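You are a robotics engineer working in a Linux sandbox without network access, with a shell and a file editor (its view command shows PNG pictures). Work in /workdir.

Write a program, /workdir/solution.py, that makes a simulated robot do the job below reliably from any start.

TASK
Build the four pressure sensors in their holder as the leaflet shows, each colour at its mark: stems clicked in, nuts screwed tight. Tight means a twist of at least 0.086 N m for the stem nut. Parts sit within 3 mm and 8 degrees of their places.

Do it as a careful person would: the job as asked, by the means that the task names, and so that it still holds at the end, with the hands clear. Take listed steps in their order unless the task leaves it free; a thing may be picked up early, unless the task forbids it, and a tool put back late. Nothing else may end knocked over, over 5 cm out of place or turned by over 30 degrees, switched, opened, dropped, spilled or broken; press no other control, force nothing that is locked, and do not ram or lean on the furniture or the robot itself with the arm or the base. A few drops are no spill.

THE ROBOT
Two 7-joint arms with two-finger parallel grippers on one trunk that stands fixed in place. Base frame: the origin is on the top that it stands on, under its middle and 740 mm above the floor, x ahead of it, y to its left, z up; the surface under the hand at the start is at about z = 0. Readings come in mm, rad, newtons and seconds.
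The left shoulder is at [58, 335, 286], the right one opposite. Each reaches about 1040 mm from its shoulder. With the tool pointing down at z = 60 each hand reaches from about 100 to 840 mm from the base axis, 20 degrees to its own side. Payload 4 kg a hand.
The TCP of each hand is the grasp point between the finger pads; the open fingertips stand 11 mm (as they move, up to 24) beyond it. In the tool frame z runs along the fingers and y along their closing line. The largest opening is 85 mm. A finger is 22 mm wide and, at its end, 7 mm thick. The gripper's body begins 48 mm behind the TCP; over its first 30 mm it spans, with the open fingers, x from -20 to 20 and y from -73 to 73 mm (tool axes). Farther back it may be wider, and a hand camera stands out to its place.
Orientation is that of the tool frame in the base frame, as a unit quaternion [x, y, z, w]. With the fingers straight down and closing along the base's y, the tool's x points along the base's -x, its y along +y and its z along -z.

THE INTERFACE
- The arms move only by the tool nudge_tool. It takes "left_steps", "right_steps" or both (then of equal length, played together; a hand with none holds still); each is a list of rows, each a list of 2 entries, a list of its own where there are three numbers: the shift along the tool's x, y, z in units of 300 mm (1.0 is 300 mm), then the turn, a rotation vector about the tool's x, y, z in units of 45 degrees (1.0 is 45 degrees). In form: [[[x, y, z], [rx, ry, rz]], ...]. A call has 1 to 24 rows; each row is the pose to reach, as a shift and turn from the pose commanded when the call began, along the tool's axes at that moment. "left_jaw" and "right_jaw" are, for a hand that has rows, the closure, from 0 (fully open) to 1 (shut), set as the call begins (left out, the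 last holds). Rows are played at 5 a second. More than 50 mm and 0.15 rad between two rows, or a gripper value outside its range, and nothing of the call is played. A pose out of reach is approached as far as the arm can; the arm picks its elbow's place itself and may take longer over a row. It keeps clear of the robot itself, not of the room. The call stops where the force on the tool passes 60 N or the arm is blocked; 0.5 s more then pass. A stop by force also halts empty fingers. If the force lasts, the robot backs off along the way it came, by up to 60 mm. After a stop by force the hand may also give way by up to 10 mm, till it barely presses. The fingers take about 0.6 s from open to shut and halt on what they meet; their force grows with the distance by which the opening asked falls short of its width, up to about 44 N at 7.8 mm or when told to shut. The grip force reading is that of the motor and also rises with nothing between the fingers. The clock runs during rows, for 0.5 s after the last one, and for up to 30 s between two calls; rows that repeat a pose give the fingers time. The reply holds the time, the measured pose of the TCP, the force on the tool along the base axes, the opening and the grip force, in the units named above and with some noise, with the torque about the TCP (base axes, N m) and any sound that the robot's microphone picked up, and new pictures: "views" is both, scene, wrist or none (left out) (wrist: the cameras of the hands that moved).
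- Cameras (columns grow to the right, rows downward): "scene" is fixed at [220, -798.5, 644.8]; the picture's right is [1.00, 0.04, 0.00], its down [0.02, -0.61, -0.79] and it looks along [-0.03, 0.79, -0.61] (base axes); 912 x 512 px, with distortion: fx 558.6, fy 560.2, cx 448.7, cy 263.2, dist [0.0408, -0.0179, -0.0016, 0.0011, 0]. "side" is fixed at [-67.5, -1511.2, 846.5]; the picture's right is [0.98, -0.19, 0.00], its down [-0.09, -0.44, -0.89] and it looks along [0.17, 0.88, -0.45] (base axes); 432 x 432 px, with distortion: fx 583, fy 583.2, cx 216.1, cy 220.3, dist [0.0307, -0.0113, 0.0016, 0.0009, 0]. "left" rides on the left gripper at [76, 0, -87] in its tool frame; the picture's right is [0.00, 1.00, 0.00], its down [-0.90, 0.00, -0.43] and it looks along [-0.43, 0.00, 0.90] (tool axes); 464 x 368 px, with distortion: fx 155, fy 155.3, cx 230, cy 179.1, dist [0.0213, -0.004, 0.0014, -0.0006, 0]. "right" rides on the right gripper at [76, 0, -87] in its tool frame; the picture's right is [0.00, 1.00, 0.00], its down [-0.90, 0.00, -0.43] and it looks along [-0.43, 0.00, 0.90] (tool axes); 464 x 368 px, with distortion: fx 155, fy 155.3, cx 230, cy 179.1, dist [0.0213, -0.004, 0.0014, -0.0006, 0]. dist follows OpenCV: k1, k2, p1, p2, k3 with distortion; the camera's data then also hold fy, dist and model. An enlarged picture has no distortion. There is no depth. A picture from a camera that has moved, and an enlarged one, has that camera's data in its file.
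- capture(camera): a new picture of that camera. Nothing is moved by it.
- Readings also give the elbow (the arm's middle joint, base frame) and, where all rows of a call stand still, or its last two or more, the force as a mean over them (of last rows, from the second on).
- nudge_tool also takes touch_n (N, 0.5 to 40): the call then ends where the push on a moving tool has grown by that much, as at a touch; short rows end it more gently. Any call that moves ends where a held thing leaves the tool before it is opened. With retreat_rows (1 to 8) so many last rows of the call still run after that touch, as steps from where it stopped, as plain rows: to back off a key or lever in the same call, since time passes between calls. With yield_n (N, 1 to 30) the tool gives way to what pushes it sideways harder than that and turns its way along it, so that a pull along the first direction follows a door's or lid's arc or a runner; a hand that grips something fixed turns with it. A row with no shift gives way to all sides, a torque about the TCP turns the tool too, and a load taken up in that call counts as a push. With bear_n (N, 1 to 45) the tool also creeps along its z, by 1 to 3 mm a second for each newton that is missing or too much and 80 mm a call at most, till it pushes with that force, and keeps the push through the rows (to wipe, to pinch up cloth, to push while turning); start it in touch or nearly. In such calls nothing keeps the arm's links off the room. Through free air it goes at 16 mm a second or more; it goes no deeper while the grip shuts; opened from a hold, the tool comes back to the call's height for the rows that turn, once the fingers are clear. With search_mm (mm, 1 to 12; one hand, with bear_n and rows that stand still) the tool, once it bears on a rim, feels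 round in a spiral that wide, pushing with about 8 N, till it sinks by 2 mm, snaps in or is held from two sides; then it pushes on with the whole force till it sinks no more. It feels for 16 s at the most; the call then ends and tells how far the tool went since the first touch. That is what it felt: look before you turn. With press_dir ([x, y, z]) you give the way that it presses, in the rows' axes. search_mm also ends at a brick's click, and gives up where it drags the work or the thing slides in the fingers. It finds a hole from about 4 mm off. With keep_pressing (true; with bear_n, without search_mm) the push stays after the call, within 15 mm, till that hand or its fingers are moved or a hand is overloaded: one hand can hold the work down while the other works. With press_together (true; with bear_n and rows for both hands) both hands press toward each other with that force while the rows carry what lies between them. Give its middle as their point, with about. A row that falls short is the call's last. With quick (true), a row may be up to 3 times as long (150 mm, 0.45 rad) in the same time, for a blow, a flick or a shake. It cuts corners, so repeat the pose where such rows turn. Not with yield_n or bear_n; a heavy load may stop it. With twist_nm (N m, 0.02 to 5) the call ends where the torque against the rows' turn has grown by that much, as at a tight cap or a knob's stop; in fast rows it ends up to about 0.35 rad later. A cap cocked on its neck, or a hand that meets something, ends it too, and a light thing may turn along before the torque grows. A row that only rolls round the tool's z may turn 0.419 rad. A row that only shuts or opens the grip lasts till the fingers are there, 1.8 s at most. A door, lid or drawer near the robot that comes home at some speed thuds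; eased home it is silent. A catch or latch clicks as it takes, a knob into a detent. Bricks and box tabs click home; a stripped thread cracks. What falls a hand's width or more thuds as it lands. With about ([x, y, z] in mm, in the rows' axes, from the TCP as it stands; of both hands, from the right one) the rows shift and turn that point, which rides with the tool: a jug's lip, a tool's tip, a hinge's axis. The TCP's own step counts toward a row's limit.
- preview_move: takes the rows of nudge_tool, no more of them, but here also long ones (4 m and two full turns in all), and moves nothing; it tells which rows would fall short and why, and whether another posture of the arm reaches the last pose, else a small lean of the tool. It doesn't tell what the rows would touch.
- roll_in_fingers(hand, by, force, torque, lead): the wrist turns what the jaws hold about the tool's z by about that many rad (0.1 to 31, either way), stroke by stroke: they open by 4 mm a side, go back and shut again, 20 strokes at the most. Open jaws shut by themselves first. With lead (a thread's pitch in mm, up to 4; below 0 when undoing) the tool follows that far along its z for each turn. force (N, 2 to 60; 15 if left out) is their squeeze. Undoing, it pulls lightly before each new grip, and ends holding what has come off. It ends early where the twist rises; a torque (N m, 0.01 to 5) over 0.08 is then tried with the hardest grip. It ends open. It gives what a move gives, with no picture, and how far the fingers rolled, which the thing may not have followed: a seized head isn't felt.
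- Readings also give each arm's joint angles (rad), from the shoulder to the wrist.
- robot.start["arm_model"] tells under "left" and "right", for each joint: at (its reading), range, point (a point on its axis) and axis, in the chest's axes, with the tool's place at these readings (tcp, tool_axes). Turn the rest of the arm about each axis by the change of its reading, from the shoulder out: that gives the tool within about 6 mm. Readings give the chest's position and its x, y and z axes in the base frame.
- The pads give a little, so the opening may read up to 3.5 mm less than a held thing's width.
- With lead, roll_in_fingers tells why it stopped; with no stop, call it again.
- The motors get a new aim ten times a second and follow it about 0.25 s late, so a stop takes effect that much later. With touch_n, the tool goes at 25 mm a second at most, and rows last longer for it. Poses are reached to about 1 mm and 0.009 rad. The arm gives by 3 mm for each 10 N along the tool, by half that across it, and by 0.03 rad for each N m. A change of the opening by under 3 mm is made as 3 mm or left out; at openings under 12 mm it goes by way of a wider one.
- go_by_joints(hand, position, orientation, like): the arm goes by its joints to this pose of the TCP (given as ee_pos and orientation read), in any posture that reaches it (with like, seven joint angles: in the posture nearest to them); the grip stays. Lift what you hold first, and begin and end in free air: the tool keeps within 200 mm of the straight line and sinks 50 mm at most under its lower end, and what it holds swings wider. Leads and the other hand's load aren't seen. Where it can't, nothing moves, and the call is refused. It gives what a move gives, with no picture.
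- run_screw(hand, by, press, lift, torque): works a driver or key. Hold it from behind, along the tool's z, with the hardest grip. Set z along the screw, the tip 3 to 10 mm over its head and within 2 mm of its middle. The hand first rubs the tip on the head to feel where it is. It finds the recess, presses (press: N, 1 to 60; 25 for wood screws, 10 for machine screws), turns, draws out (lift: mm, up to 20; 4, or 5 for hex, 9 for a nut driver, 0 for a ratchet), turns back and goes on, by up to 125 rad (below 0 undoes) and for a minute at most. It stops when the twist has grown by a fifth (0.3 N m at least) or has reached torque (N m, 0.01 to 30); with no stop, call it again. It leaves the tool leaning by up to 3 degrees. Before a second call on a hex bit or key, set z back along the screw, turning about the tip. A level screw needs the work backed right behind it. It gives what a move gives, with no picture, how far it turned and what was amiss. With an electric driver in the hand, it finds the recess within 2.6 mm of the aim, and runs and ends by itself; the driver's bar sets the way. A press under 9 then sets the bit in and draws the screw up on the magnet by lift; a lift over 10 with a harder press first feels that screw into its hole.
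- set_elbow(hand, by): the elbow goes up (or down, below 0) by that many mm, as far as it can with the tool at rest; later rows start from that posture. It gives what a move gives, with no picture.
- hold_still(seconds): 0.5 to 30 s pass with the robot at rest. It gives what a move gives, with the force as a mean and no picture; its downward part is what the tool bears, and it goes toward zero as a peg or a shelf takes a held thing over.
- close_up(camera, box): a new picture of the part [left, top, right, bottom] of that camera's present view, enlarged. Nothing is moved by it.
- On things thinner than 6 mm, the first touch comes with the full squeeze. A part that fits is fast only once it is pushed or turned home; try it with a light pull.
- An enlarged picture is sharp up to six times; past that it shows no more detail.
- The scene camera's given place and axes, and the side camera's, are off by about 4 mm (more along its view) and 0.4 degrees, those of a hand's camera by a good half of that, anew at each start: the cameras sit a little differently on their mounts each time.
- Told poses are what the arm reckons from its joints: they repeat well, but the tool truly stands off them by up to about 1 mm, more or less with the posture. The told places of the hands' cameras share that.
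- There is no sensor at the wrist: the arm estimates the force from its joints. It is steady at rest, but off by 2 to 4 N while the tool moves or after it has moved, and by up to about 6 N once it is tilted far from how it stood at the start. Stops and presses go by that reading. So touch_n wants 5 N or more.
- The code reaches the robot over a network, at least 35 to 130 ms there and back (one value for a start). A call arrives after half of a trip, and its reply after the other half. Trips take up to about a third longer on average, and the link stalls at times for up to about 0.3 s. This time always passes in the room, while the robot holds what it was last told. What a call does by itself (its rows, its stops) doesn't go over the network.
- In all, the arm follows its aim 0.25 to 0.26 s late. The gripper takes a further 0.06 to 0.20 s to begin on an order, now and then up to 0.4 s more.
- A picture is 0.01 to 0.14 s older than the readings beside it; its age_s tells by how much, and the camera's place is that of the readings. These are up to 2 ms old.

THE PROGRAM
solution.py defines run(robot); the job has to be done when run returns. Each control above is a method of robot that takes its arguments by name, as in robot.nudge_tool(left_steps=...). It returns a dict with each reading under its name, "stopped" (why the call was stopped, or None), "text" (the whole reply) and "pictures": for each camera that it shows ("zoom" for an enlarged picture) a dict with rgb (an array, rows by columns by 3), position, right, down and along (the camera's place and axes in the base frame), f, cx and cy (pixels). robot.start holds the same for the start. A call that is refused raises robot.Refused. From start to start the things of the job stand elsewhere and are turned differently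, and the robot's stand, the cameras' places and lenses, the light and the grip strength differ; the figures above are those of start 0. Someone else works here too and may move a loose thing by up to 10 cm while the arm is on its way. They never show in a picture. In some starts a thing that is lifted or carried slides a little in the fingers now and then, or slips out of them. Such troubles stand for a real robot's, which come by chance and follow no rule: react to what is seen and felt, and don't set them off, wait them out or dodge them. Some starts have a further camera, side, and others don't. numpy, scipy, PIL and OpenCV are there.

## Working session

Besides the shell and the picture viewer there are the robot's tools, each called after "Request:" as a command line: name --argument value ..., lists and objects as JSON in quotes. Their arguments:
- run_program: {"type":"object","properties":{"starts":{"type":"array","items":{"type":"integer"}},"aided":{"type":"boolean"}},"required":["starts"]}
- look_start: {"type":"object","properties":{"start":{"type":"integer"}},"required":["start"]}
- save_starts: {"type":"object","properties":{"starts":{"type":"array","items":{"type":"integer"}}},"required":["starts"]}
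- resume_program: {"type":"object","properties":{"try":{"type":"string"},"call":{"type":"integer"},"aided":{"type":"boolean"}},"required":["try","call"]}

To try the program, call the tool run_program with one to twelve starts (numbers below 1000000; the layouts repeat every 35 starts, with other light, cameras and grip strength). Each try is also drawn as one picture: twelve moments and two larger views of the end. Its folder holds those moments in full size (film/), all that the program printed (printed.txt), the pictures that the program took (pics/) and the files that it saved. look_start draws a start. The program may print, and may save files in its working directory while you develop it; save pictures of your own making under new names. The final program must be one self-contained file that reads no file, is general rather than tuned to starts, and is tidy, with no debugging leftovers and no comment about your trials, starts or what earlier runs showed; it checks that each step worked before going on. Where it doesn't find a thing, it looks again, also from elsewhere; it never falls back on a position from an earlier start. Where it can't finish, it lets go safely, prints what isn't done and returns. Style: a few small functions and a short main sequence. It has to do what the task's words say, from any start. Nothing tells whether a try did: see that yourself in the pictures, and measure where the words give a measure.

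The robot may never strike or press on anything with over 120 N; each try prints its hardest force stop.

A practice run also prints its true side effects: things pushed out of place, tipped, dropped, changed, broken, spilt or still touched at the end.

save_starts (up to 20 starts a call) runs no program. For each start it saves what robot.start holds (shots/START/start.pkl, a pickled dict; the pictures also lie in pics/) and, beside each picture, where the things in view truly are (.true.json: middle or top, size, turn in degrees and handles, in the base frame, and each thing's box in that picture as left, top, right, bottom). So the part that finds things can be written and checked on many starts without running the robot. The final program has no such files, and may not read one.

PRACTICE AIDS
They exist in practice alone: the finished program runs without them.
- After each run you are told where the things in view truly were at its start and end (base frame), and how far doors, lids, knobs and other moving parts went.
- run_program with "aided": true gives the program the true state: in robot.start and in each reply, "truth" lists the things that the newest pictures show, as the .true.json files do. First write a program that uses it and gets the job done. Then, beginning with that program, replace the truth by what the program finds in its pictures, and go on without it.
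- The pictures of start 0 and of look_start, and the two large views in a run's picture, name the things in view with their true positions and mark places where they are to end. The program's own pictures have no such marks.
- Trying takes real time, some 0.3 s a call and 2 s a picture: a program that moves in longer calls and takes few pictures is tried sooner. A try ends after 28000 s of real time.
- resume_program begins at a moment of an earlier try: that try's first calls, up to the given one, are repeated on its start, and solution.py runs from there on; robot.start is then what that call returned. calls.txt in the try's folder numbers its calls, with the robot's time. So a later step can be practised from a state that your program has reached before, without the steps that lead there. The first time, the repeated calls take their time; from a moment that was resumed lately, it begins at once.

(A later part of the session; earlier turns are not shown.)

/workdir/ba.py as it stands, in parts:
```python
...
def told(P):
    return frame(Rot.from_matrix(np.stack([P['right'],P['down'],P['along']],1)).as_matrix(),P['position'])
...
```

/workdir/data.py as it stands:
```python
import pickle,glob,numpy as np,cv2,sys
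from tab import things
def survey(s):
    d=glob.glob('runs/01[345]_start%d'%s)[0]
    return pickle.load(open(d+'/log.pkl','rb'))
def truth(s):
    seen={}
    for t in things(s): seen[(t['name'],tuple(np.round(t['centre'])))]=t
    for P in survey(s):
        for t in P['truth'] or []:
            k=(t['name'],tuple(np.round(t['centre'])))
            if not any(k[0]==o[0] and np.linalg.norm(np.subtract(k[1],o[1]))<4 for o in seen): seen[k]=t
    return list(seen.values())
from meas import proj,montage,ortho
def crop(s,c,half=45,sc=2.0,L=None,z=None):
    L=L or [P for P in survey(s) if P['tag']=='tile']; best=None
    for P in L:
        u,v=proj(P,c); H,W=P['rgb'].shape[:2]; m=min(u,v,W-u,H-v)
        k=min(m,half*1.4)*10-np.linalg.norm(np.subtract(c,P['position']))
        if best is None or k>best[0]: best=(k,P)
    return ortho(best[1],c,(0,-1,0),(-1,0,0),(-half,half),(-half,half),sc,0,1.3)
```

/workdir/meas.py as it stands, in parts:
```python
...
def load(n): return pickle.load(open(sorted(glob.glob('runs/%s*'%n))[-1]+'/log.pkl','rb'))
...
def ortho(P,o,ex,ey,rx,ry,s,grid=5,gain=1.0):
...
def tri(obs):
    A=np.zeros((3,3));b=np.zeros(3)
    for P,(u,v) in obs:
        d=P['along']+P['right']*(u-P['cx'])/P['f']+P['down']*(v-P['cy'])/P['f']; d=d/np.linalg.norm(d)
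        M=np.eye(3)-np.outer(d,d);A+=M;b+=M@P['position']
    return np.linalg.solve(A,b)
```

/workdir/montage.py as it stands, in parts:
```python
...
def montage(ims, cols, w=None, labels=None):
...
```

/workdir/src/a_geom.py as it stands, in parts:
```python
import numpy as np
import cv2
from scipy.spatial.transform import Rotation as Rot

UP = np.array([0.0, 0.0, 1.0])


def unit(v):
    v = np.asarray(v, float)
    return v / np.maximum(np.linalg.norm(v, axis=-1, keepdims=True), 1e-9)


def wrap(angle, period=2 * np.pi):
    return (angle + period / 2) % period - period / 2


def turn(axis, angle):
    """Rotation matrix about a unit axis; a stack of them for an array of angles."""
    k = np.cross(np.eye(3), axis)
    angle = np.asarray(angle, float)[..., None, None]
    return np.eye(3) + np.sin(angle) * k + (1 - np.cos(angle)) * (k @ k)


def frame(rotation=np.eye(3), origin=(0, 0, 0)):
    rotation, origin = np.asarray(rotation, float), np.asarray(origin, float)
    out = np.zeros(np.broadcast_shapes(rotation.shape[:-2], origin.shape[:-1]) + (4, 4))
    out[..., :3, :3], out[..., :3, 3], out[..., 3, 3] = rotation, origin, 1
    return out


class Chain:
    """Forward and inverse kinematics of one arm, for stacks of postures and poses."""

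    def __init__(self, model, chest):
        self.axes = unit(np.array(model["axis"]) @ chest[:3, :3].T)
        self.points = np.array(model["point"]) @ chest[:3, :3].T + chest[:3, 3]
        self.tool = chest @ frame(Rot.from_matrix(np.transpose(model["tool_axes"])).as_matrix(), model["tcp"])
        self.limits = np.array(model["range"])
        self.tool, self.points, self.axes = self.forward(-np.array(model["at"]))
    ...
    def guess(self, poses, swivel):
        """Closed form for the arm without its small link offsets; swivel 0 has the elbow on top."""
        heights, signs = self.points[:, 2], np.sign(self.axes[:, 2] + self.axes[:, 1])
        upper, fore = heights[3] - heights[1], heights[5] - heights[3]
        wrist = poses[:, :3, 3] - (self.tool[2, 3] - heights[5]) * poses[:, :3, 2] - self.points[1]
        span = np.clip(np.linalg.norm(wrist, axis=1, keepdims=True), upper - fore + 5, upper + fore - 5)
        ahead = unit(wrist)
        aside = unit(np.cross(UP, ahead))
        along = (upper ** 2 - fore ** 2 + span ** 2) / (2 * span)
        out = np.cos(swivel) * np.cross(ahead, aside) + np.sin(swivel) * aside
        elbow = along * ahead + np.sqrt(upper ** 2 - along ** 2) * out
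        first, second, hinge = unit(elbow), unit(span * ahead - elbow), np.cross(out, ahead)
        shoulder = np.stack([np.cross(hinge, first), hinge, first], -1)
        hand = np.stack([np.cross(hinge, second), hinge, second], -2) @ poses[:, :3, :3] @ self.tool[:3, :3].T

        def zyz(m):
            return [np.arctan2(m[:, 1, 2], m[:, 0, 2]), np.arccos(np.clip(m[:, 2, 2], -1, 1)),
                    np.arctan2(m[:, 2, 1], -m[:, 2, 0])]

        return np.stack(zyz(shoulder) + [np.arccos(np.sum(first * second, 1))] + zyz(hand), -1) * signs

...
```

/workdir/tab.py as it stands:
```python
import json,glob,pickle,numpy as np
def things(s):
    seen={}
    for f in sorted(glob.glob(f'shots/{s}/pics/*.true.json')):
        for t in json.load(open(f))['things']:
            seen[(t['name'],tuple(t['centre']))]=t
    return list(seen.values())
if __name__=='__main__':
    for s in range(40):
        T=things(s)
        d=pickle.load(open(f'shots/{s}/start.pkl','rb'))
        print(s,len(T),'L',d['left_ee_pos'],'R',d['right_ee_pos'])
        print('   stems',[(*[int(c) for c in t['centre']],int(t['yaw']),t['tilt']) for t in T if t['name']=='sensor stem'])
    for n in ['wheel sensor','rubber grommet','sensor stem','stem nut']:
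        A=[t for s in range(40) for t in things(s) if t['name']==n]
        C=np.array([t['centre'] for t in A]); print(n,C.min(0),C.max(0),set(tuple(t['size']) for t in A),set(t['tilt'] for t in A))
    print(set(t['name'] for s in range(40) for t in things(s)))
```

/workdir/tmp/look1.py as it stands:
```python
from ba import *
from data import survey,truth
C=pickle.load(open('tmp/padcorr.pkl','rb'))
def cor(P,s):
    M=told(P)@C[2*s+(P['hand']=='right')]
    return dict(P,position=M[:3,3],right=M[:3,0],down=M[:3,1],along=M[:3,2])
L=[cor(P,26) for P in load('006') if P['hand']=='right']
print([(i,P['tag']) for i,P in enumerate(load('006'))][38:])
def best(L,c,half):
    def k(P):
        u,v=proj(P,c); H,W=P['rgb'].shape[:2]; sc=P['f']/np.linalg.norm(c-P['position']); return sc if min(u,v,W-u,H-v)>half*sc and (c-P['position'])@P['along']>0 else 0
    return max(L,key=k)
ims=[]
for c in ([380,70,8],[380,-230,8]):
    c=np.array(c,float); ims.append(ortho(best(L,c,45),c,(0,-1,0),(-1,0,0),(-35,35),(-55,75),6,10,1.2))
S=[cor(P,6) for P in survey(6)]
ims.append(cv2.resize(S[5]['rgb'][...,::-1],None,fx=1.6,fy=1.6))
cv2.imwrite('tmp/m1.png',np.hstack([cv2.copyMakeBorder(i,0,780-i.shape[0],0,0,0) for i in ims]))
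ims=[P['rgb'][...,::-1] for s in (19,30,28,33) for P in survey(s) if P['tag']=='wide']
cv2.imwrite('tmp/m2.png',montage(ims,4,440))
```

View /workdir/tmp/m1.png

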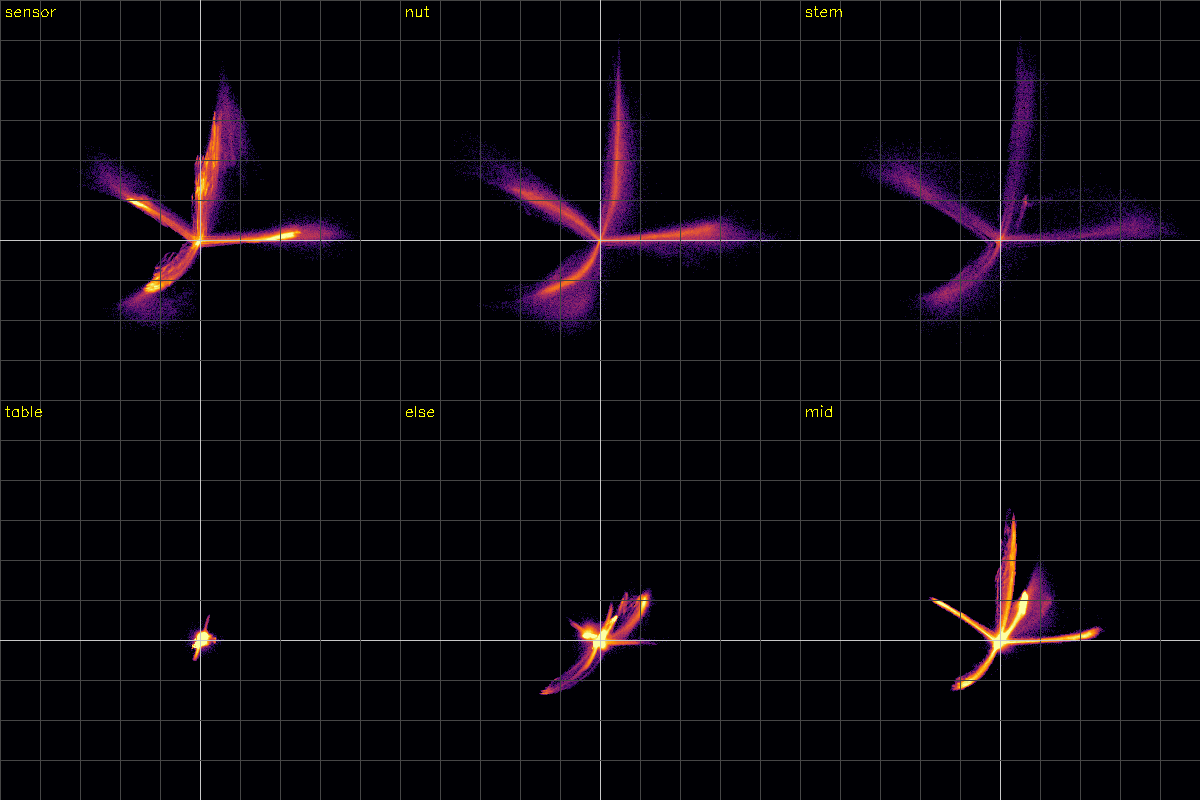

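View /workdir/tmp/m2.png

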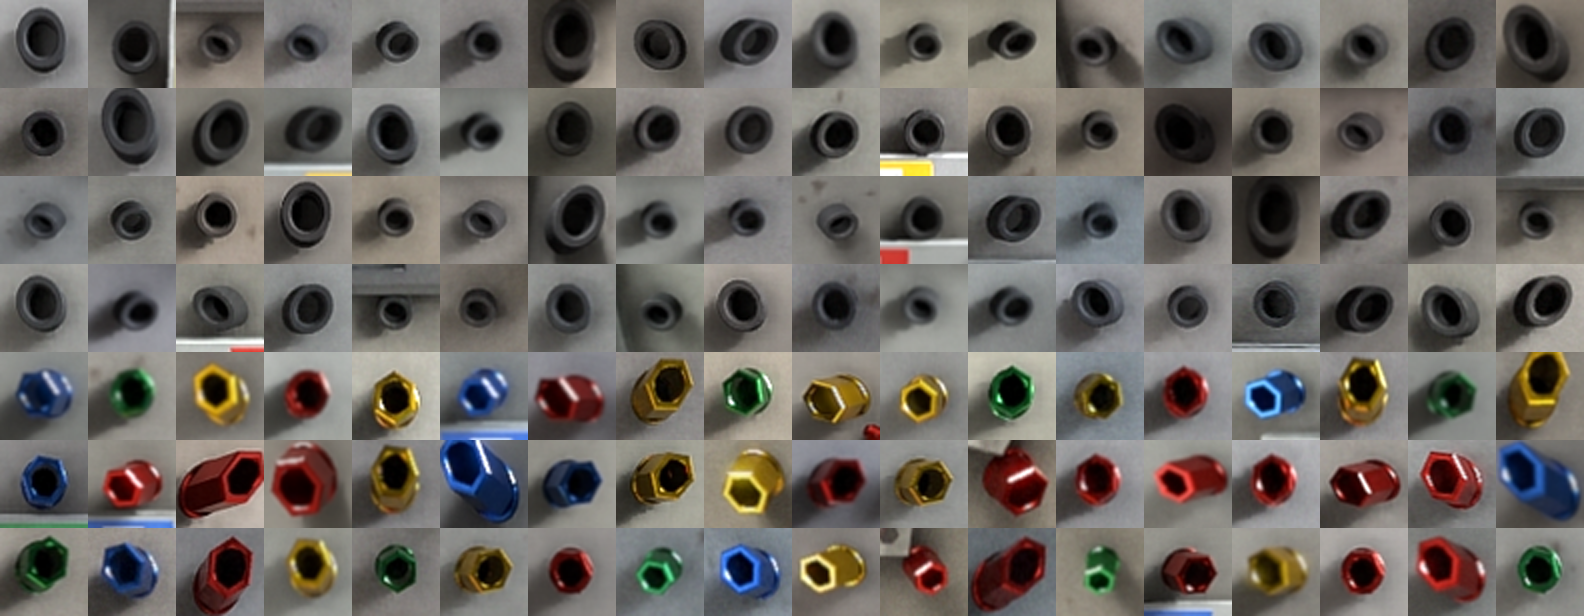

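```bash
cd /workdir && python3 - < tmp/look1.py
```

```text
[(38, 'pocket'), (39, 'pocket'), (40, 'grommet'), (41, 'sensor'), (42, 'stemlie'), (43, 'stemlie'), (44, 'nut'), (45, 'stemside'), (46, 'nutside'), (47, 'gromside'), (48, 'gripper'), (49, 'gripper'), (50, 'gripper'), (51, 'gripper'), (52, 'gripper'), (53, 'gripper'), (54, 'pole'), (55, 'pole'), (56, 'leaflet'), (57, 'leaflet')]
```

View /workdir/tmp/m1.png

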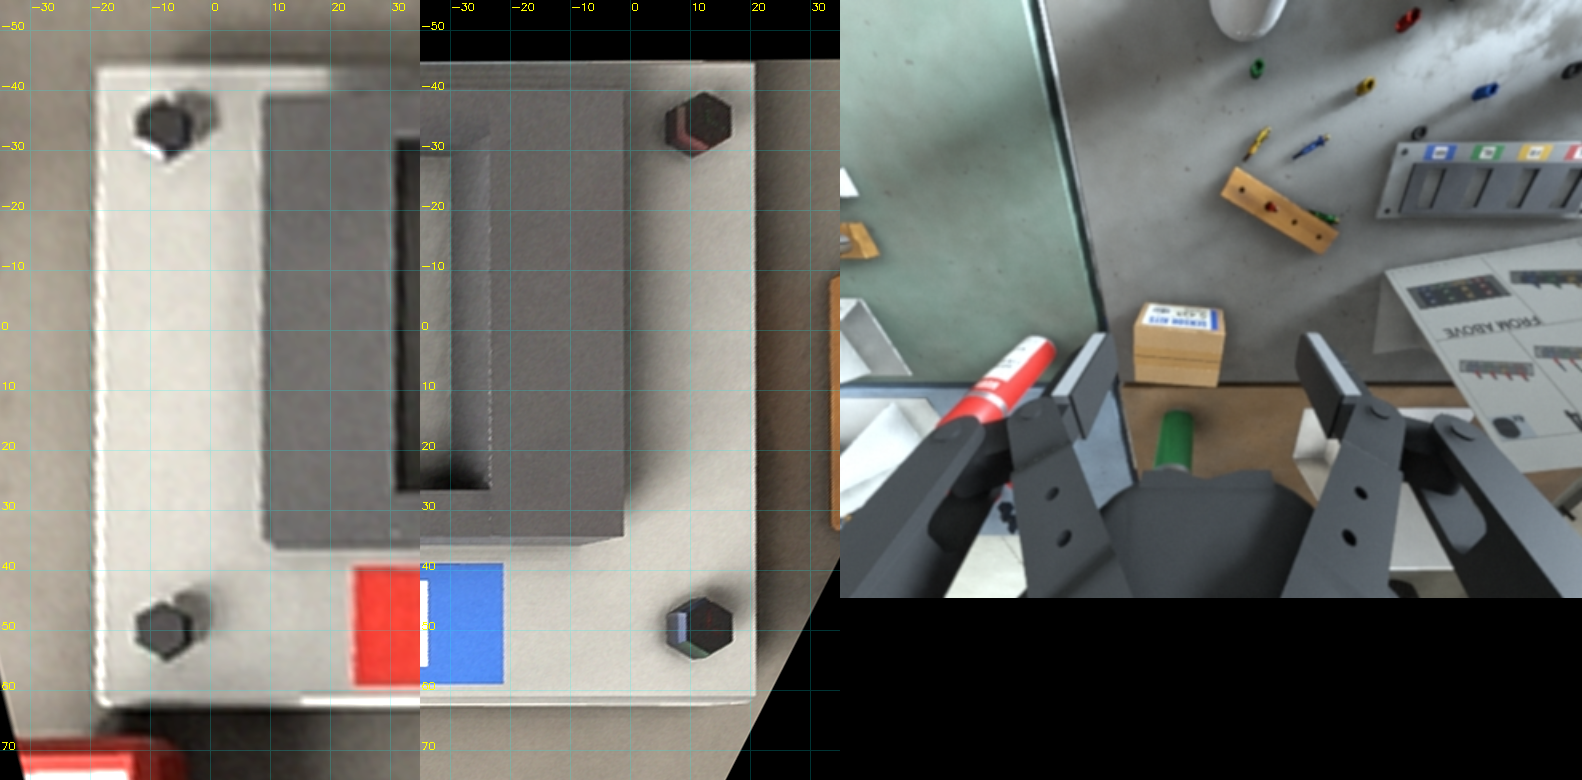

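View /workdir/tmp/m2.png

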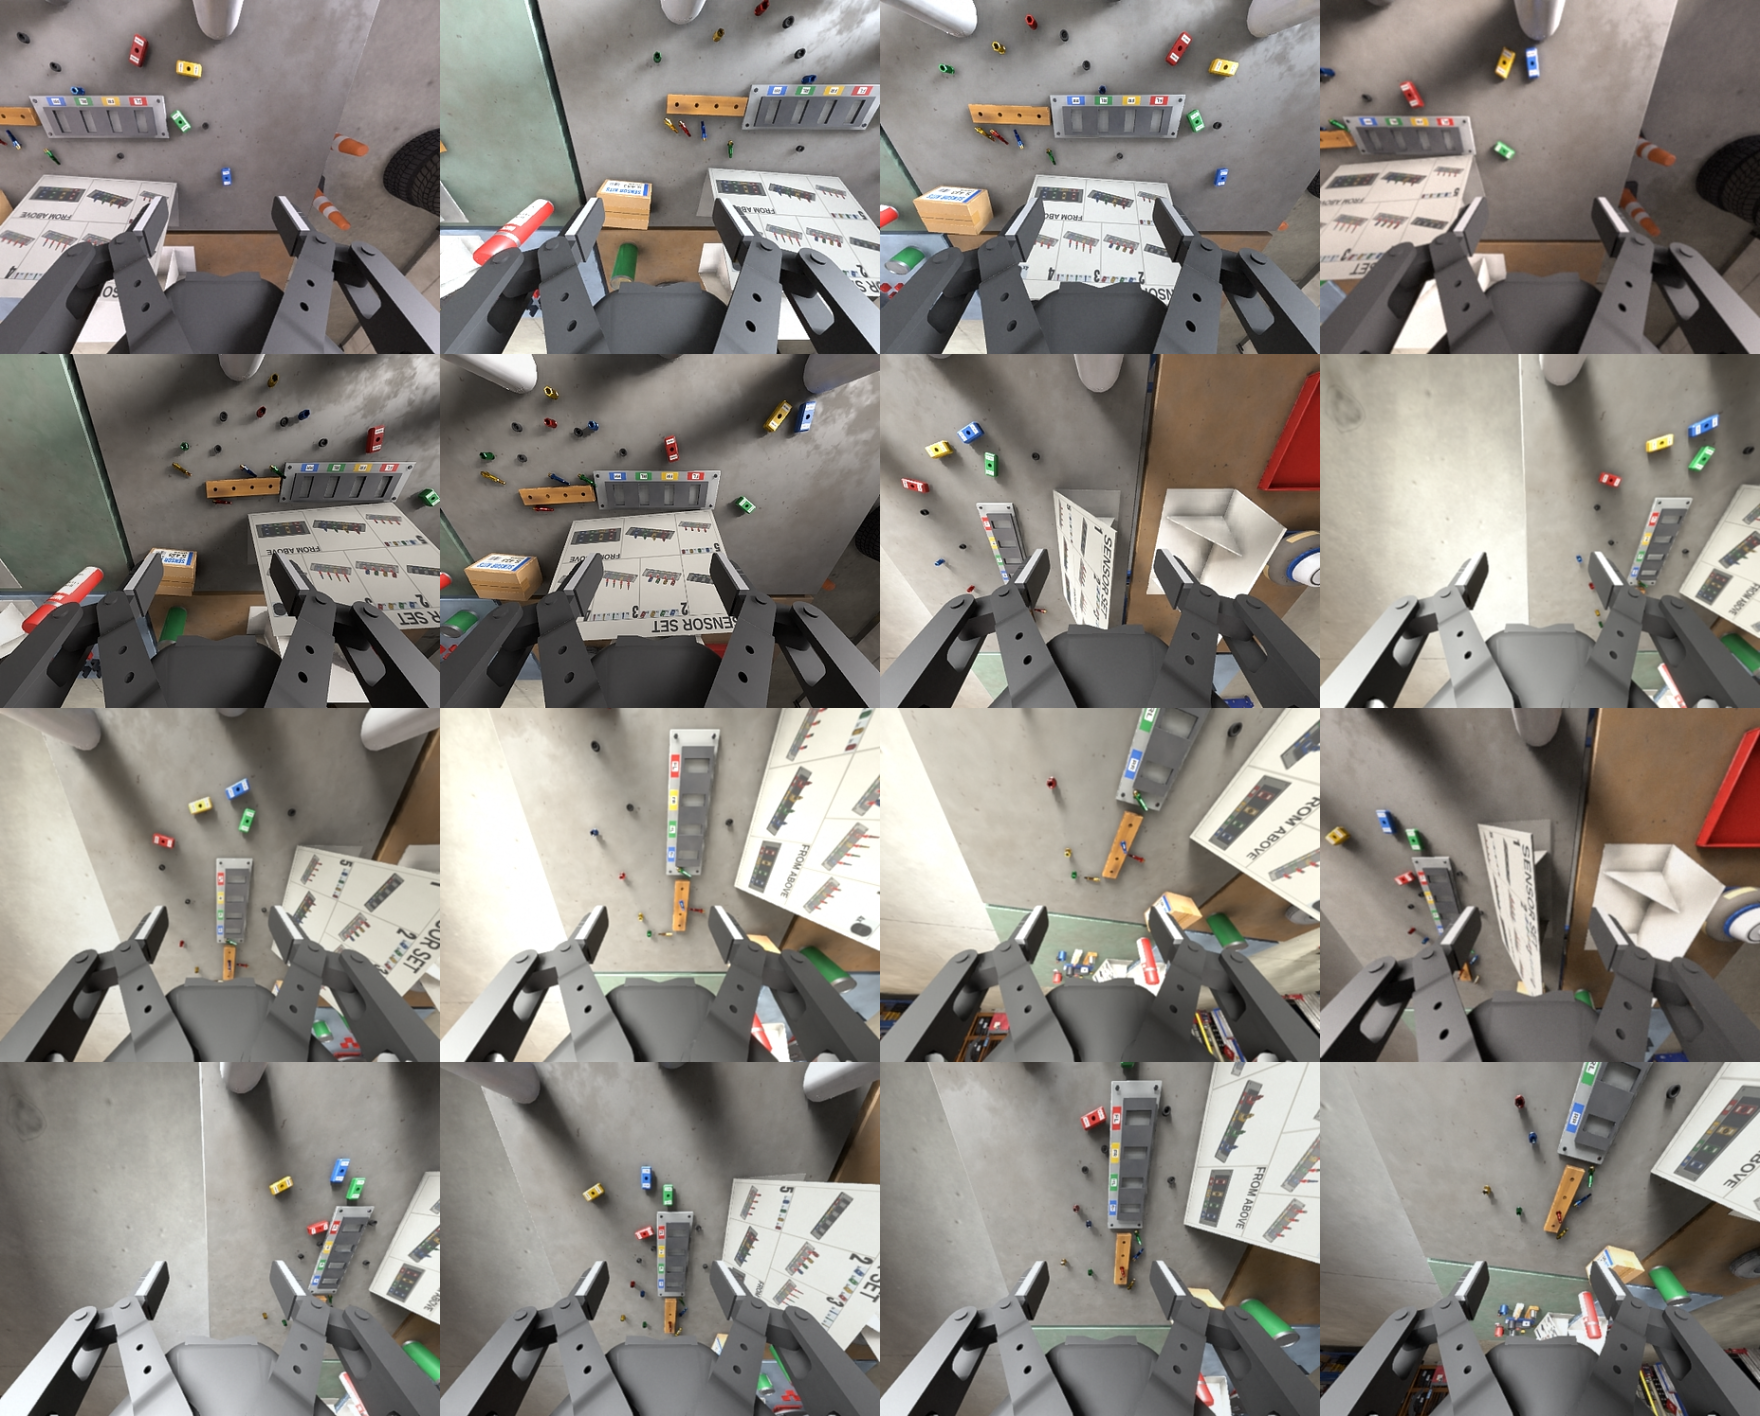

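```bash
cd /workdir && cat > tmp/look2.py <<'EOF'
from ba import *
from data import survey,truth
C=pickle.load(open('tmp/padcorr.pkl','rb'))
def cor(P,s):
    if P['hand'] not in('left','right'): return P
    M=told(P)@C[2*s+(P['hand']=='right')]
    return dict(P,position=M[:3,3],right=M[:3,0],down=M[:3,1],along=M[:3,2])
L=[cor(P,26) for P in load('006')]
S=[cor(P,19) for P in survey(19) if P['tag']=='wide']; k=464/440
print('carton',[tri([(S[1],((a-440)*k,b*k)),(S[2],((c-880)*k,d*k))]).round() for a,b,c,d in [(650,198,981,201),(648,229,965,235),(598,226,899,229),(540,205,893,208)]])
S6=[cor(P,30) for P in survey(30) if P['tag']=='wide']
print('ext',[tri([(S6[1],(a*k,(b-354)*k)),(S6[2],((c-440)*k,(d-354)*k))]).round() for a,b,c,d in [(93,577,450,580)]])
S=[cor(P,26) for P in survey(26) if P['tag']=='wide']
up=unit([134,0,265.])
ims=[ortho(L[56],[506,48,0],(0,-1,0),-up,(-230,230),(-320,20),1.9,20,1.0)]
S=[cor(P,33) for P in survey(33) if P['tag']=='wide']
ims.append(montage([L[i]['rgb'][...,::-1] for i in (40,41,44,46)],2,400))
cv2.imwrite('tmp/m1.png',montage(ims,2))
EOF
python3 - < tmp/look2.py
```

```text
carton [array([ 524., -404.,   37.]), array([ 575., -407.,  122.]), array([ 522., -524.,  158.]), array([ 612., -835.,  -42.])]
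ext [array([ 687., -880.,  -28.])]
```

View /workdir/tmp/m1.png

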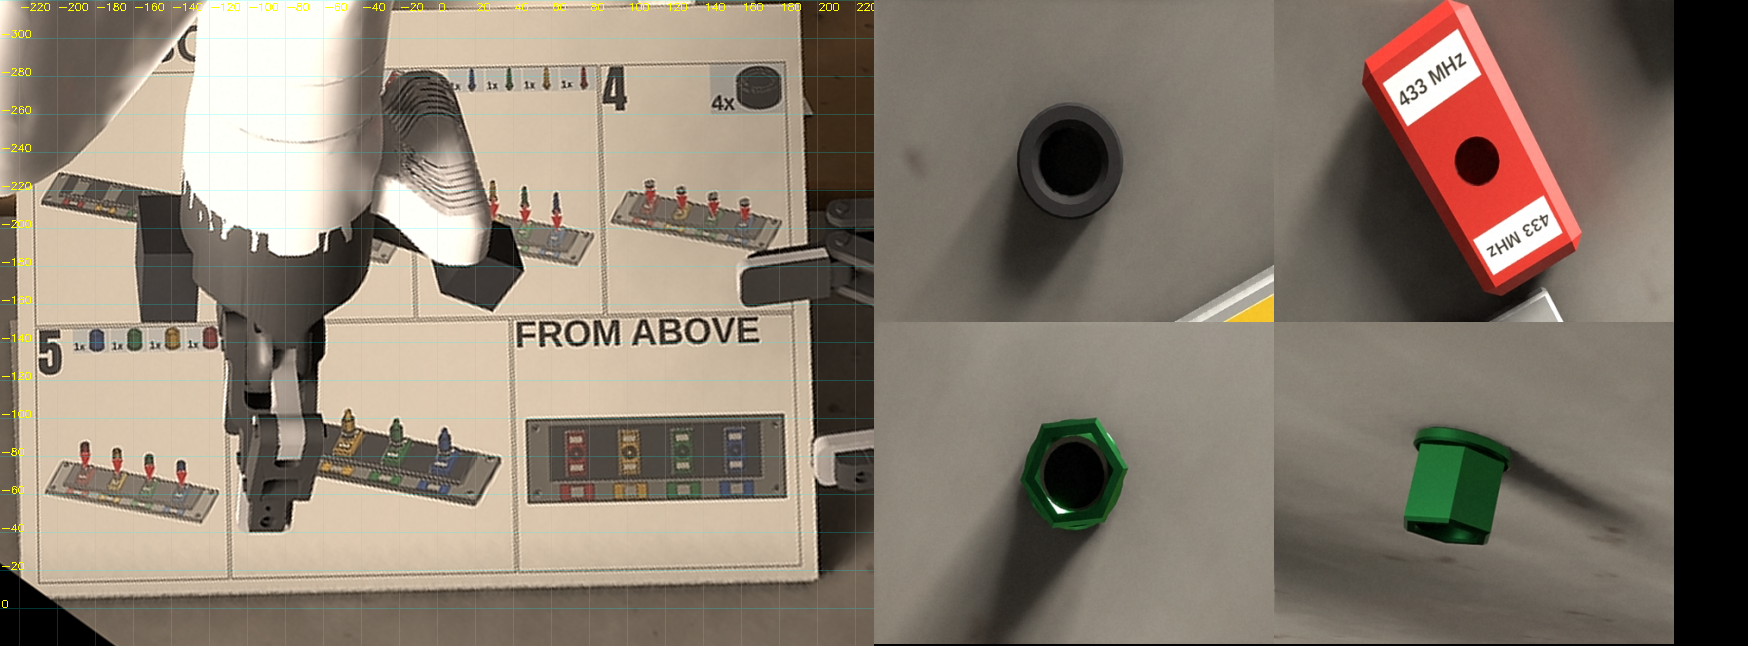

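```bash
cd /workdir && python3 - <<'EOF'
s=open('src/a_geom.py').read()
s=s.replace('''import numpy as np
import cv2
from scipy.spatial.transform import Rotation as Rot

UP = np.array([0.0, 0.0, 1.0])
''','''"""Builds four pressure sensors in their holder: sensors, stems, grommets, nuts. Lengths in mm, angles in rad."""
from dataclasses import dataclass, replace
from functools import lru_cache
from itertools import permutations, product

import cv2
import numpy as np
from numpy.linalg import inv, norm
from scipy.spatial import ConvexHull
from scipy.spatial.transform import Rotation as Rot

X, Y, UP = np.eye(3)
DEG = np.pi / 180


# ---------------------------------------------------------------- geometry
''').replace('np.linalg.norm','norm').replace('''geometry


def unit''','''geometry

def unit''')
s=s.replace('''class Chain:''','''def carried(pose, points):
    """Points given in a frame (or a stack of frames), in the frame's parent."""
    return points @ np.swapaxes(pose[..., :3, :3], -1, -2) + pose[..., None, :3, 3]


def local(pose, points):
    return (points - pose[:3, 3]) @ pose[:3, :3]


def shifted(pose, shift):
    return frame(origin=shift) @ pose


def grid(*axes):
    return np.stack(np.meshgrid(*axes, indexing="ij"), -1).reshape(-1, len(axes)).astype(float)


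def span(low, high, step):
    return np.linspace(low, high, int(np.ceil(abs(high - low) / step - 1e-6)) + 1)


class Chain:''').replace('span = np.clip','length = np.clip').replace('span ** 2) / (2 * span)','length ** 2) / (2 * length)').replace('unit(span * ahead','unit(length * ahead')
open('src/a_geom.py','w').write(s)
EOF
cat > src/b_shapes.py <<'EOF'


# ---------------------------------------------------------------- shapes

class Solid:
    """A convex piece of a thing; look names what sets it off from its background in a picture."""

    def __init__(self, *loops, look=None):
        self.corners, self.look = np.vstack(loops), look
        self.planes = np.unique(ConvexHull(self.corners).equations.round(5), axis=0).astype(np.float32)

    def distance(self, points):
        return (self.planes[:, :3] @ points.T + self.planes[:, 3:]).max(0)

    def hides(self, eye, points, slack):
        """Which lines of sight enter the solid more than slack before their points."""
        rates = self.planes[:, :3] @ unit(points - eye).T + 1e-9
        crossings = -(self.planes[:, :3] @ eye + self.planes[:, 3])[:, None] / rates
        enter, leave = np.where(rates < 0, crossings, 0).max(0), np.where(rates > 0, crossings, np.inf).min(0)
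        return enter < np.minimum(leave, norm(points - eye, axis=1) - slack)

    def rim(self, eye):
        """The corners on the contour, anticlockwise as the eye sees them."""
        rays = self.corners - eye
        ahead = unit(rays.mean(0))
        aside = unit(np.cross(ahead, rays[0] + 0.1))
        flat = rays @ np.stack([aside, np.cross(aside, ahead)], 1) / (rays @ ahead)[:, None]
        return self.corners[cv2.convexHull(np.float32(1000 * flat), returnPoints=False)[:, 0]]


def ring(radius, z, sides=18, x=0, y=0):
    angles = np.arange(sides) * 2 * np.pi / sides
    return np.stack([x + radius * np.cos(angles), y + radius * np.sin(angles), np.full(sides, z)], 1)


def oblong(length, width, z, x=0, y=0):
    return np.array([[x + a * length / 2, y + b * width / 2, z] for a, b in ((1, 1), (-1, 1), (-1, -1), (1, -1))])


def block(length, width, low, high, x=0, y=0, look=None):
    return Solid(oblong(length, width, low, x, y), oblong(length, width, high, x, y), look=look)


def lathed(*profile, sides=18, look=None):
    return Solid(*[ring(radius, z, sides) for radius, z in profile], look=look)


@dataclass(eq=False)
class Shape:
    name: str
    solids: list
    prints: tuple = ()      # flat figures on it, each with its look
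    grain: float = 2.0      # spacing of the points that trace its outline
    sides: int = 1          # in how many turns about its z it looks the same
    rests: tuple = ()       # ways to lie on a level support, the most useful first
    holds: tuple = ()       # closing direction, middle, width and drawback of each way to grip it
    seat: float = 0.0       # height of its foot when built in

    def __post_init__(self):
        self.corners = np.vstack([solid.corners for solid in self.solids])
        self.middle = (self.corners.min(0) + self.corners.max(0)) / 2
        self.radius = norm(self.corners - self.middle, axis=1).max()
        self.height = self.corners[:, 2].max()


@dataclass(eq=False)
class Thing:
    shape: Shape
    pose: np.ndarray = None
    colour: str = "dark"

    def __str__(self):
        return f"{self.colour} {self.shape.name}"

    @property
    def middle(self):
        return carried(self.pose, self.shape.middle)[0]

    def at(self, pose):
        return replace(self, pose=pose)

    def distance(self, points):
        inside = np.float32(local(self.pose, points))
        return np.min([solid.distance(inside) for solid in self.shape.solids], 0)


def resting(middle, height, axis=X, degrees=0):
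    """A pose with the point at that height of the shape's axis above the origin."""
    return frame(turn(axis, degrees * DEG), height * UP) @ frame(origin=-middle * UP)


COLOURS = ("red", "yellow", "green", "blue")
POCKETS = (-105, -35, 35, 105)
MARK_ROW = -49
ROUND = 24
HEXAGON = 7.4 / np.cos(30 * DEG)
SLOPE = turn(X, 63 * DEG)

SENSOR = Shape(
    "sensor",
    [Solid(oblong(50, 20, 0), oblong(50, 20, 17), *[oblong(a, b, z) for a, b in ((56, 20), (50, 26)) for z in (3, 14)],
           look="own")],
    prints=[(oblong(9.2, 18.4, 17, x), "plain") for x in (-18, 18)] + [(ring(4.8, 17), "dark")],
    grain=4, sides=2, seat=8,
    rests=[resting(8.5, 8.5), resting(8.5, 13, X, 90), resting(8.5, 8.5, X, 180), resting(8.5, 28, Y, 90)],
    holds=[(Y, (x, 0, z), 26, abs(x) / 20) for x in (-14, 0, 14) for z in (6, 12)]
    + [(X, (0, 0, z), 56, 0.7) for z in (6, 12)] + [(UP, (0, y, 8.5), 17, 1) for y in (-4, 4)])
STEM = Shape(
    "stem",
    [lathed((3, 0), (4.45, 1.5), (4.45, 9), look="brass"), lathed((8, 9), (8, 12), look="own"),
     lathed((5, 12), (5, 39), (3.7, 41), look="own"), lathed((3.7, 41), (3.7, 54), look="own")],
    sides=ROUND, seat=16,
    rests=[resting(27, 6.4, Y, 96), resting(27, 18)],
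    holds=[(Y, (0, 0, 33), 10, 0), (Y, (0, 0, 25), 10, 0), (Y, (0, 0, 48), 7.4, 2), (Y, (0, 0, 10.5), 16, 2),
           (UP, (0, 0, 27), 54, 1.5), (-UP, (0, 0, 27), 54, 1.5)])
GROMMET = Shape(
    "grommet", [lathed((7.9, 0), (8.9, 1), (8.9, 8), (7.9, 9), look="dark")],
    prints=[(ring(5.7, 8.3), "dark"), (ring(5.7, 0.7)[::-1], "dark")],
    sides=ROUND, seat=28,
    rests=[resting(4.5, 4.5), resting(4.5, 8.9, X, 90)],
    holds=[(Y, (0, 0, 6), 17.8, 0)])
NUT = Shape(
    "nut", [lathed((9, 0), (9, 2), look="own"), lathed((HEXAGON, 2), (HEXAGON, 20), (7.6, 21), sides=6, look="own")],
    grain=1.5, sides=6, seat=37,
    rests=[resting(10.5, 10.5), resting(10.5, 8.3, X, 95), resting(10.5, 10.5, X, 180)],
    holds=[(Y, (0, 0, 12), 14.8, 0), (Y, (0, 0, 17), 14.8, 0.5), (UP, (0, 0, 10.5), 21, 1.5)])
HOLDER = Shape(
    "holder",
    [block(340, 106, 0, 8, y=-9), block(280, 72, 8, 15, look="dark")]
    + [Solid(ring(5, 8, 6, x, y), ring(5, 11.5, 6, x, y)) for x in (-159, 159) for y in (34, -50)],
    prints=[(oblong(44, 20, 8.3, x, MARK_ROW), "vivid") for x in POCKETS], grain=8)
BAR = Shape("stem block", [block(200, 44, 0, 16, look="wood")],
            prints=[(ring(4.8, 16, x=x), "dark") for x in (-75, -25, 25, 75)], grain=8, sides=2, rests=[frame()])
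CARTON = Shape("carton", [block(150, 100, 0, 100, look="wood")], grain=15, sides=2, rests=[frame()])
LEAFLET = Shape("leaflet", [Solid(oblong(420, 193, 0, y=96.5), oblong(420, 297, 0, y=148.5) @ SLOPE.T)],
                prints=[(oblong(420, 297, 1, y=148.5) @ SLOPE.T, "light"), (oblong(135, 43, 1, 125, 66) @ SLOPE.T, "dark")],
                grain=25)


def fingertip(opening):
    """How far the fingertips stand beyond the TCP."""
    return min(np.sqrt(57.15 ** 2 - (opening / 2 - 5) ** 2) - 32, 24.0)


@lru_cache(None)
def gripper(opening):
    """The hand at that opening: the fingers as its camera sees them, and balls (centre, radius) that fill all of it."""
    half, tip = opening / 2, fingertip(opening)
    finger = [(11, half, half + 7, tip - 40, tip, 1), (9, half + 7, half + 14, tip - 40, tip - 7, 2),
              (11, half + 7, half + 20, tip - 40, tip - 20, 4), (20, half + 2, half + 28, tip - 62, tip - 33, 8),
              (20, half / 2 + 4, max(half + 32, 66), -90, tip - 58, 12)]
    boxes = [((-x, min(side * a, side * b), back), (x, max(side * a, side * b), front), radius)
             for x, a, b, back, front, radius in finger for side in (-1, 1)] + [((-30, -38, -90), (30, 38, -48), 14)]
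    fingers = Shape("hand", [Solid(grid(*zip(low, high))) for low, high, _ in boxes])
    boxes += [((-60, -18, -116), (103, 18, -74), 12), ((-40, -40, -140), (40, 40, -76), 20),
              ((20, -47, -175), (85, 47, -135), 14), ((-46, -46, -350), (46, 46, -120), 46)]
    balls = [grid(*[span(a + radius, b - radius, max(5, 1.3 * radius)) for a, b in zip(low, high)], [radius])
             for low, high, radius in boxes]
    return fingers, np.vstack(balls)
EOF
cat > src/c_vision.py <<'EOF'


# ---------------------------------------------------------------- pictures

HUES = {"red": (-3, 22), "yellow": (-83, 14), "green": (-148, 22), "blue": (125, 32), "wood": (-55, 13),
        "brass": (-72, 22)}


class View:
    """An undistorted picture with its camera's pose; screens are the things known to stand in it."""

    def __init__(self, picture, correction=np.eye(4), screens=()):
        axes = Rot.from_matrix(np.stack([picture[name] for name in ("right", "down", "along")], 1)).as_matrix()
        self.pose = frame(axes, picture["position"]) @ correction
        self.f, self.centre = picture["f"], np.array([picture["cx"], picture["cy"]]) - 0.33
        self.rgb, self.screens, self.layers = np.float32(picture["rgb"]), list(screens), {}

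    @property
    def eye(self):
        return self.pose[:3, 3]

    def pixels(self, points):
        inside = local(self.pose, points)
        return np.float32(inside[..., :2] * (self.f / np.maximum(inside[..., 2:], 1e-3)) + self.centre)

    def shows(self, points, margin=0):
        pixels = self.pixels(points)
        return ((pixels >= margin) & (pixels <= np.array(self.rgb.shape[1::-1]) - 1 - margin)).all(-1)

    def sample(self, image, points):
        """The image at a table of points; nan outside the picture."""
        return cv2.remap(image, self.pixels(points), None, cv2.INTER_LINEAR, borderValue=(np.nan,) * 3)

    def layer(self, look):
        """How much each pixel has that look; a clear edge is a step of 1."""
        if not self.layers:
            smooth = cv2.GaussianBlur(self.rgb, (0, 0), 0.7)
            tints = (smooth[::4, ::4] + 1).reshape(-1, 3)
            tints /= tints.mean(1, keepdims=True)
            cast = np.median(tints[np.ptp(tints, axis=1) <= max(0.3, np.ptp(tints, axis=1).min())], 0)
            red, green, blue = cv2.split(np.log(smooth / cast + 8))
            strength, self.hue = cv2.cartToPolar(red - green, blue - green, angleInDegrees=True)
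            light = 3 * np.log(cv2.transform(smooth, np.full((1, 3), 1 / 3)) + 8)
            self.layers = {"vivid": np.clip((strength - 0.15) / 0.3, 0, 1), "light": light, "dark": -light}
            self.layers["plain"] = 1 - self.layers["vivid"]
        if look not in self.layers:
            hue, width = HUES[look]
            self.layers[look] = self.layers["vivid"] * np.clip((width - abs(wrap(self.hue - hue, 360))) / 6 + 0.5, 0, 1)
        return self.layers[look]

    def contrast(self, look, points, outward):
        layer = self.layer(look)
        return np.clip(self.sample(layer, points - outward) - self.sample(layer, points + outward), -1, 1)

    def outline(self, thing, others=()):
        """The visible edges of a thing: for each look, points on them and the outward directions there."""
        eye, solids, edges = local(thing.pose, self.eye), thing.shape.solids, {}
        loops = [(solid.rim(eye), solid.look, solid) for solid in solids if solid.look]
        loops += [(loop, look, None) for loop, look in thing.shape.prints if np.linalg.det(eye - loop[:3]) > 0]
        for loop, look, owner in loops:
            sides = np.roll(loop, -1, 0) - loop
            lengths = np.r_[0, np.cumsum(norm(np.cross(sides, unit(eye - loop)), axis=1) + 1e-6)]
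            places = np.interp(np.arange(0.5, lengths[-1] / thing.shape.grain) * thing.shape.grain, lengths,
                               np.arange(len(lengths)))
            index = places.astype(int) % len(loop)
            points = loop[index] + (places % 1)[:, None] * sides[index]
            outward = unit(np.cross(sides[index], eye - points))
            bare = np.ones(len(points), bool)
            for solid in solids:
                if owner and solid.look and solid is not owner:
                    bare &= ~solid.hides(eye, points + 0.7 * outward, -np.inf)
            edges.setdefault(thing.colour if look == "own" else look, []).append(np.hstack([points, outward])[bare])
        for look, found in edges.items():
            found = np.vstack(found)
            points, outward = carried(thing.pose, found[:, :3]), found[:, 3:] @ thing.pose[:3, :3].T
            seen = ~self.hidden(np.vstack([points + outward, points - outward]), others).reshape(2, -1).any(0)
            if seen.any():
                yield look, points[seen], outward[seen]

    def hidden(self, points, others=()):
        covered, rays = np.zeros(len(points), bool), unit(points - self.eye)
        for other in self.screens + list(others):
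            offset = other.middle - self.eye
            if (offset @ offset - (rays @ offset) ** 2 < other.shape.radius ** 2).any():
                eye, inside = local(other.pose, self.eye), local(other.pose, points)
                for solid in other.shape.solids:
                    covered |= solid.hides(eye, inside, 1.5)
        return covered

    def edge(self, look, points, outward, reach):
        """How far outward of each point the picture shows that edge, how clearly, and a pixel's size there."""
        pixel = np.median(local(self.pose, points)[:, 2]) / self.f
        steps = np.linspace(-1, 1, 21) * max(reach, 2 * pixel)
        near = max(0.8 * pixel, steps[1] - steps[0]) * outward
        line = points + steps[:, None, None] * outward
        slope = norm(self.sample(self.rgb, line + near) - self.sample(self.rgb, line - near), axis=2)
        strength = np.nan_to_num(slope / (slope + 40) * np.clip(2 * self.contrast(look, line, 2.5 * near), 0, 1))
        peak = strength.max(0)
        weights = np.maximum(strength - 0.75 * peak, 0) + 1e-9
        return steps @ weights / weights.sum(0), np.clip(peak / 0.15 - 0.3, 0, 1), pixel


def search(views, thing, poses, shifts, probe, others=()):
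    """Of the poses, each moved by each of the shifts, the one whose outline shows best, and its score (1 at most)."""
    best = -1.0, None
    for pose in poses:
        contrasts = [view.contrast(look, points + shifts[:, None], probe * outward)
                     for view in views for look, points, outward in view.outline(thing.at(pose), others)]
        if contrasts:
            contrasts = np.hstack(contrasts)
            seen = np.isfinite(contrasts).sum(1)
            scores = np.nansum(contrasts, 1) / (np.maximum(seen, 0.7 * seen.max()) + 5)
            if scores.max() > best[0]:
                best = scores.max(), shifted(pose, shifts[scores.argmax()])
    return best


def likeness(views, thing, others=(), probe=1.2):
    return search(views, thing, [thing.pose], np.zeros((1, 3)), probe, others)[0]


def freedom(slide, swing, axes=np.eye(3)):
    """How far a thing may be off along (mm) and about (degrees) the given axes."""
    return np.kron(np.eye(2), axes) * np.r_[slide, np.multiply(swing, DEG)]


def fit(views, thing, spread, others=(), reaches=(3, 2, 1, 1)):
    """The thing, slid and turned until its outline lies on the edges in the pictures."""
    used = np.zeros(6)
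    for reach in reaches:
        rows, middle = [np.zeros((0, 9))], thing.middle
        for view in views:
            for look, points, outward in view.outline(thing, others):
                gaps, clear, pixel = view.edge(look, points, outward, reach)
                rates = np.hstack([outward, np.cross(points - middle, outward)]) @ spread
                rows.append(np.c_[rates, gaps, clear, np.full(len(gaps), 0.15 + 0.5 * abs(pixel))])
        rows, step = np.vstack(rows), np.zeros(6)
        rates, (gaps, clear, noise) = rows[:, :6], rows[:, 6:].T
        for tolerance in (1, 0.5, 0.25, 0.1):
            weights = clear / noise ** 2 / (1 + ((gaps - rates @ step) / (noise + tolerance * reach)) ** 2) ** 2
            step = np.linalg.solve((rates.T * weights) @ rates + np.eye(6), rates.T @ (weights * gaps) - used)
        used += step
        move = spread @ step
        thing = thing.at(frame(Rot.from_rotvec(move[3:]).as_matrix(), middle + move[:3]) @ shifted(thing.pose, -middle))
    return thing


def pad_faces(opening):
    """The light side faces of both fingers, which the hand's camera sees."""
    end = fingertip(opening) - 4.0
    faces = [oblong(36.8, 5.1, 11, 18.4 - end, side * (opening / 2 + 4.13)) @ turn(Y, 90 * DEG).T for side in (-1, 1)]
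    return Shape("pads", [Solid(*faces, np.zeros((1, 3)))], prints=[(face, "light") for face in faces], grain=1.2)
EOF
python3 - <<'EOF'
import numpy as np
for w in (85.2,56,45.2,26,15,0): print(w,np.sqrt(57.15**2-(w/2-5)**2)-32, np.sqrt(57.15**2-(w/2-6)**2)-32.8)
EOF
```

```text
85.2 11.039081077550897 11.092624665198592
56 20.317516187219745 19.945829219000814
45.2 22.372442468588808 21.886035694681695
26 24.587299811883582 23.919683532262418
15 25.095293151012022 24.330311569253674
0 24.93085718659082 24.034166660557275
```

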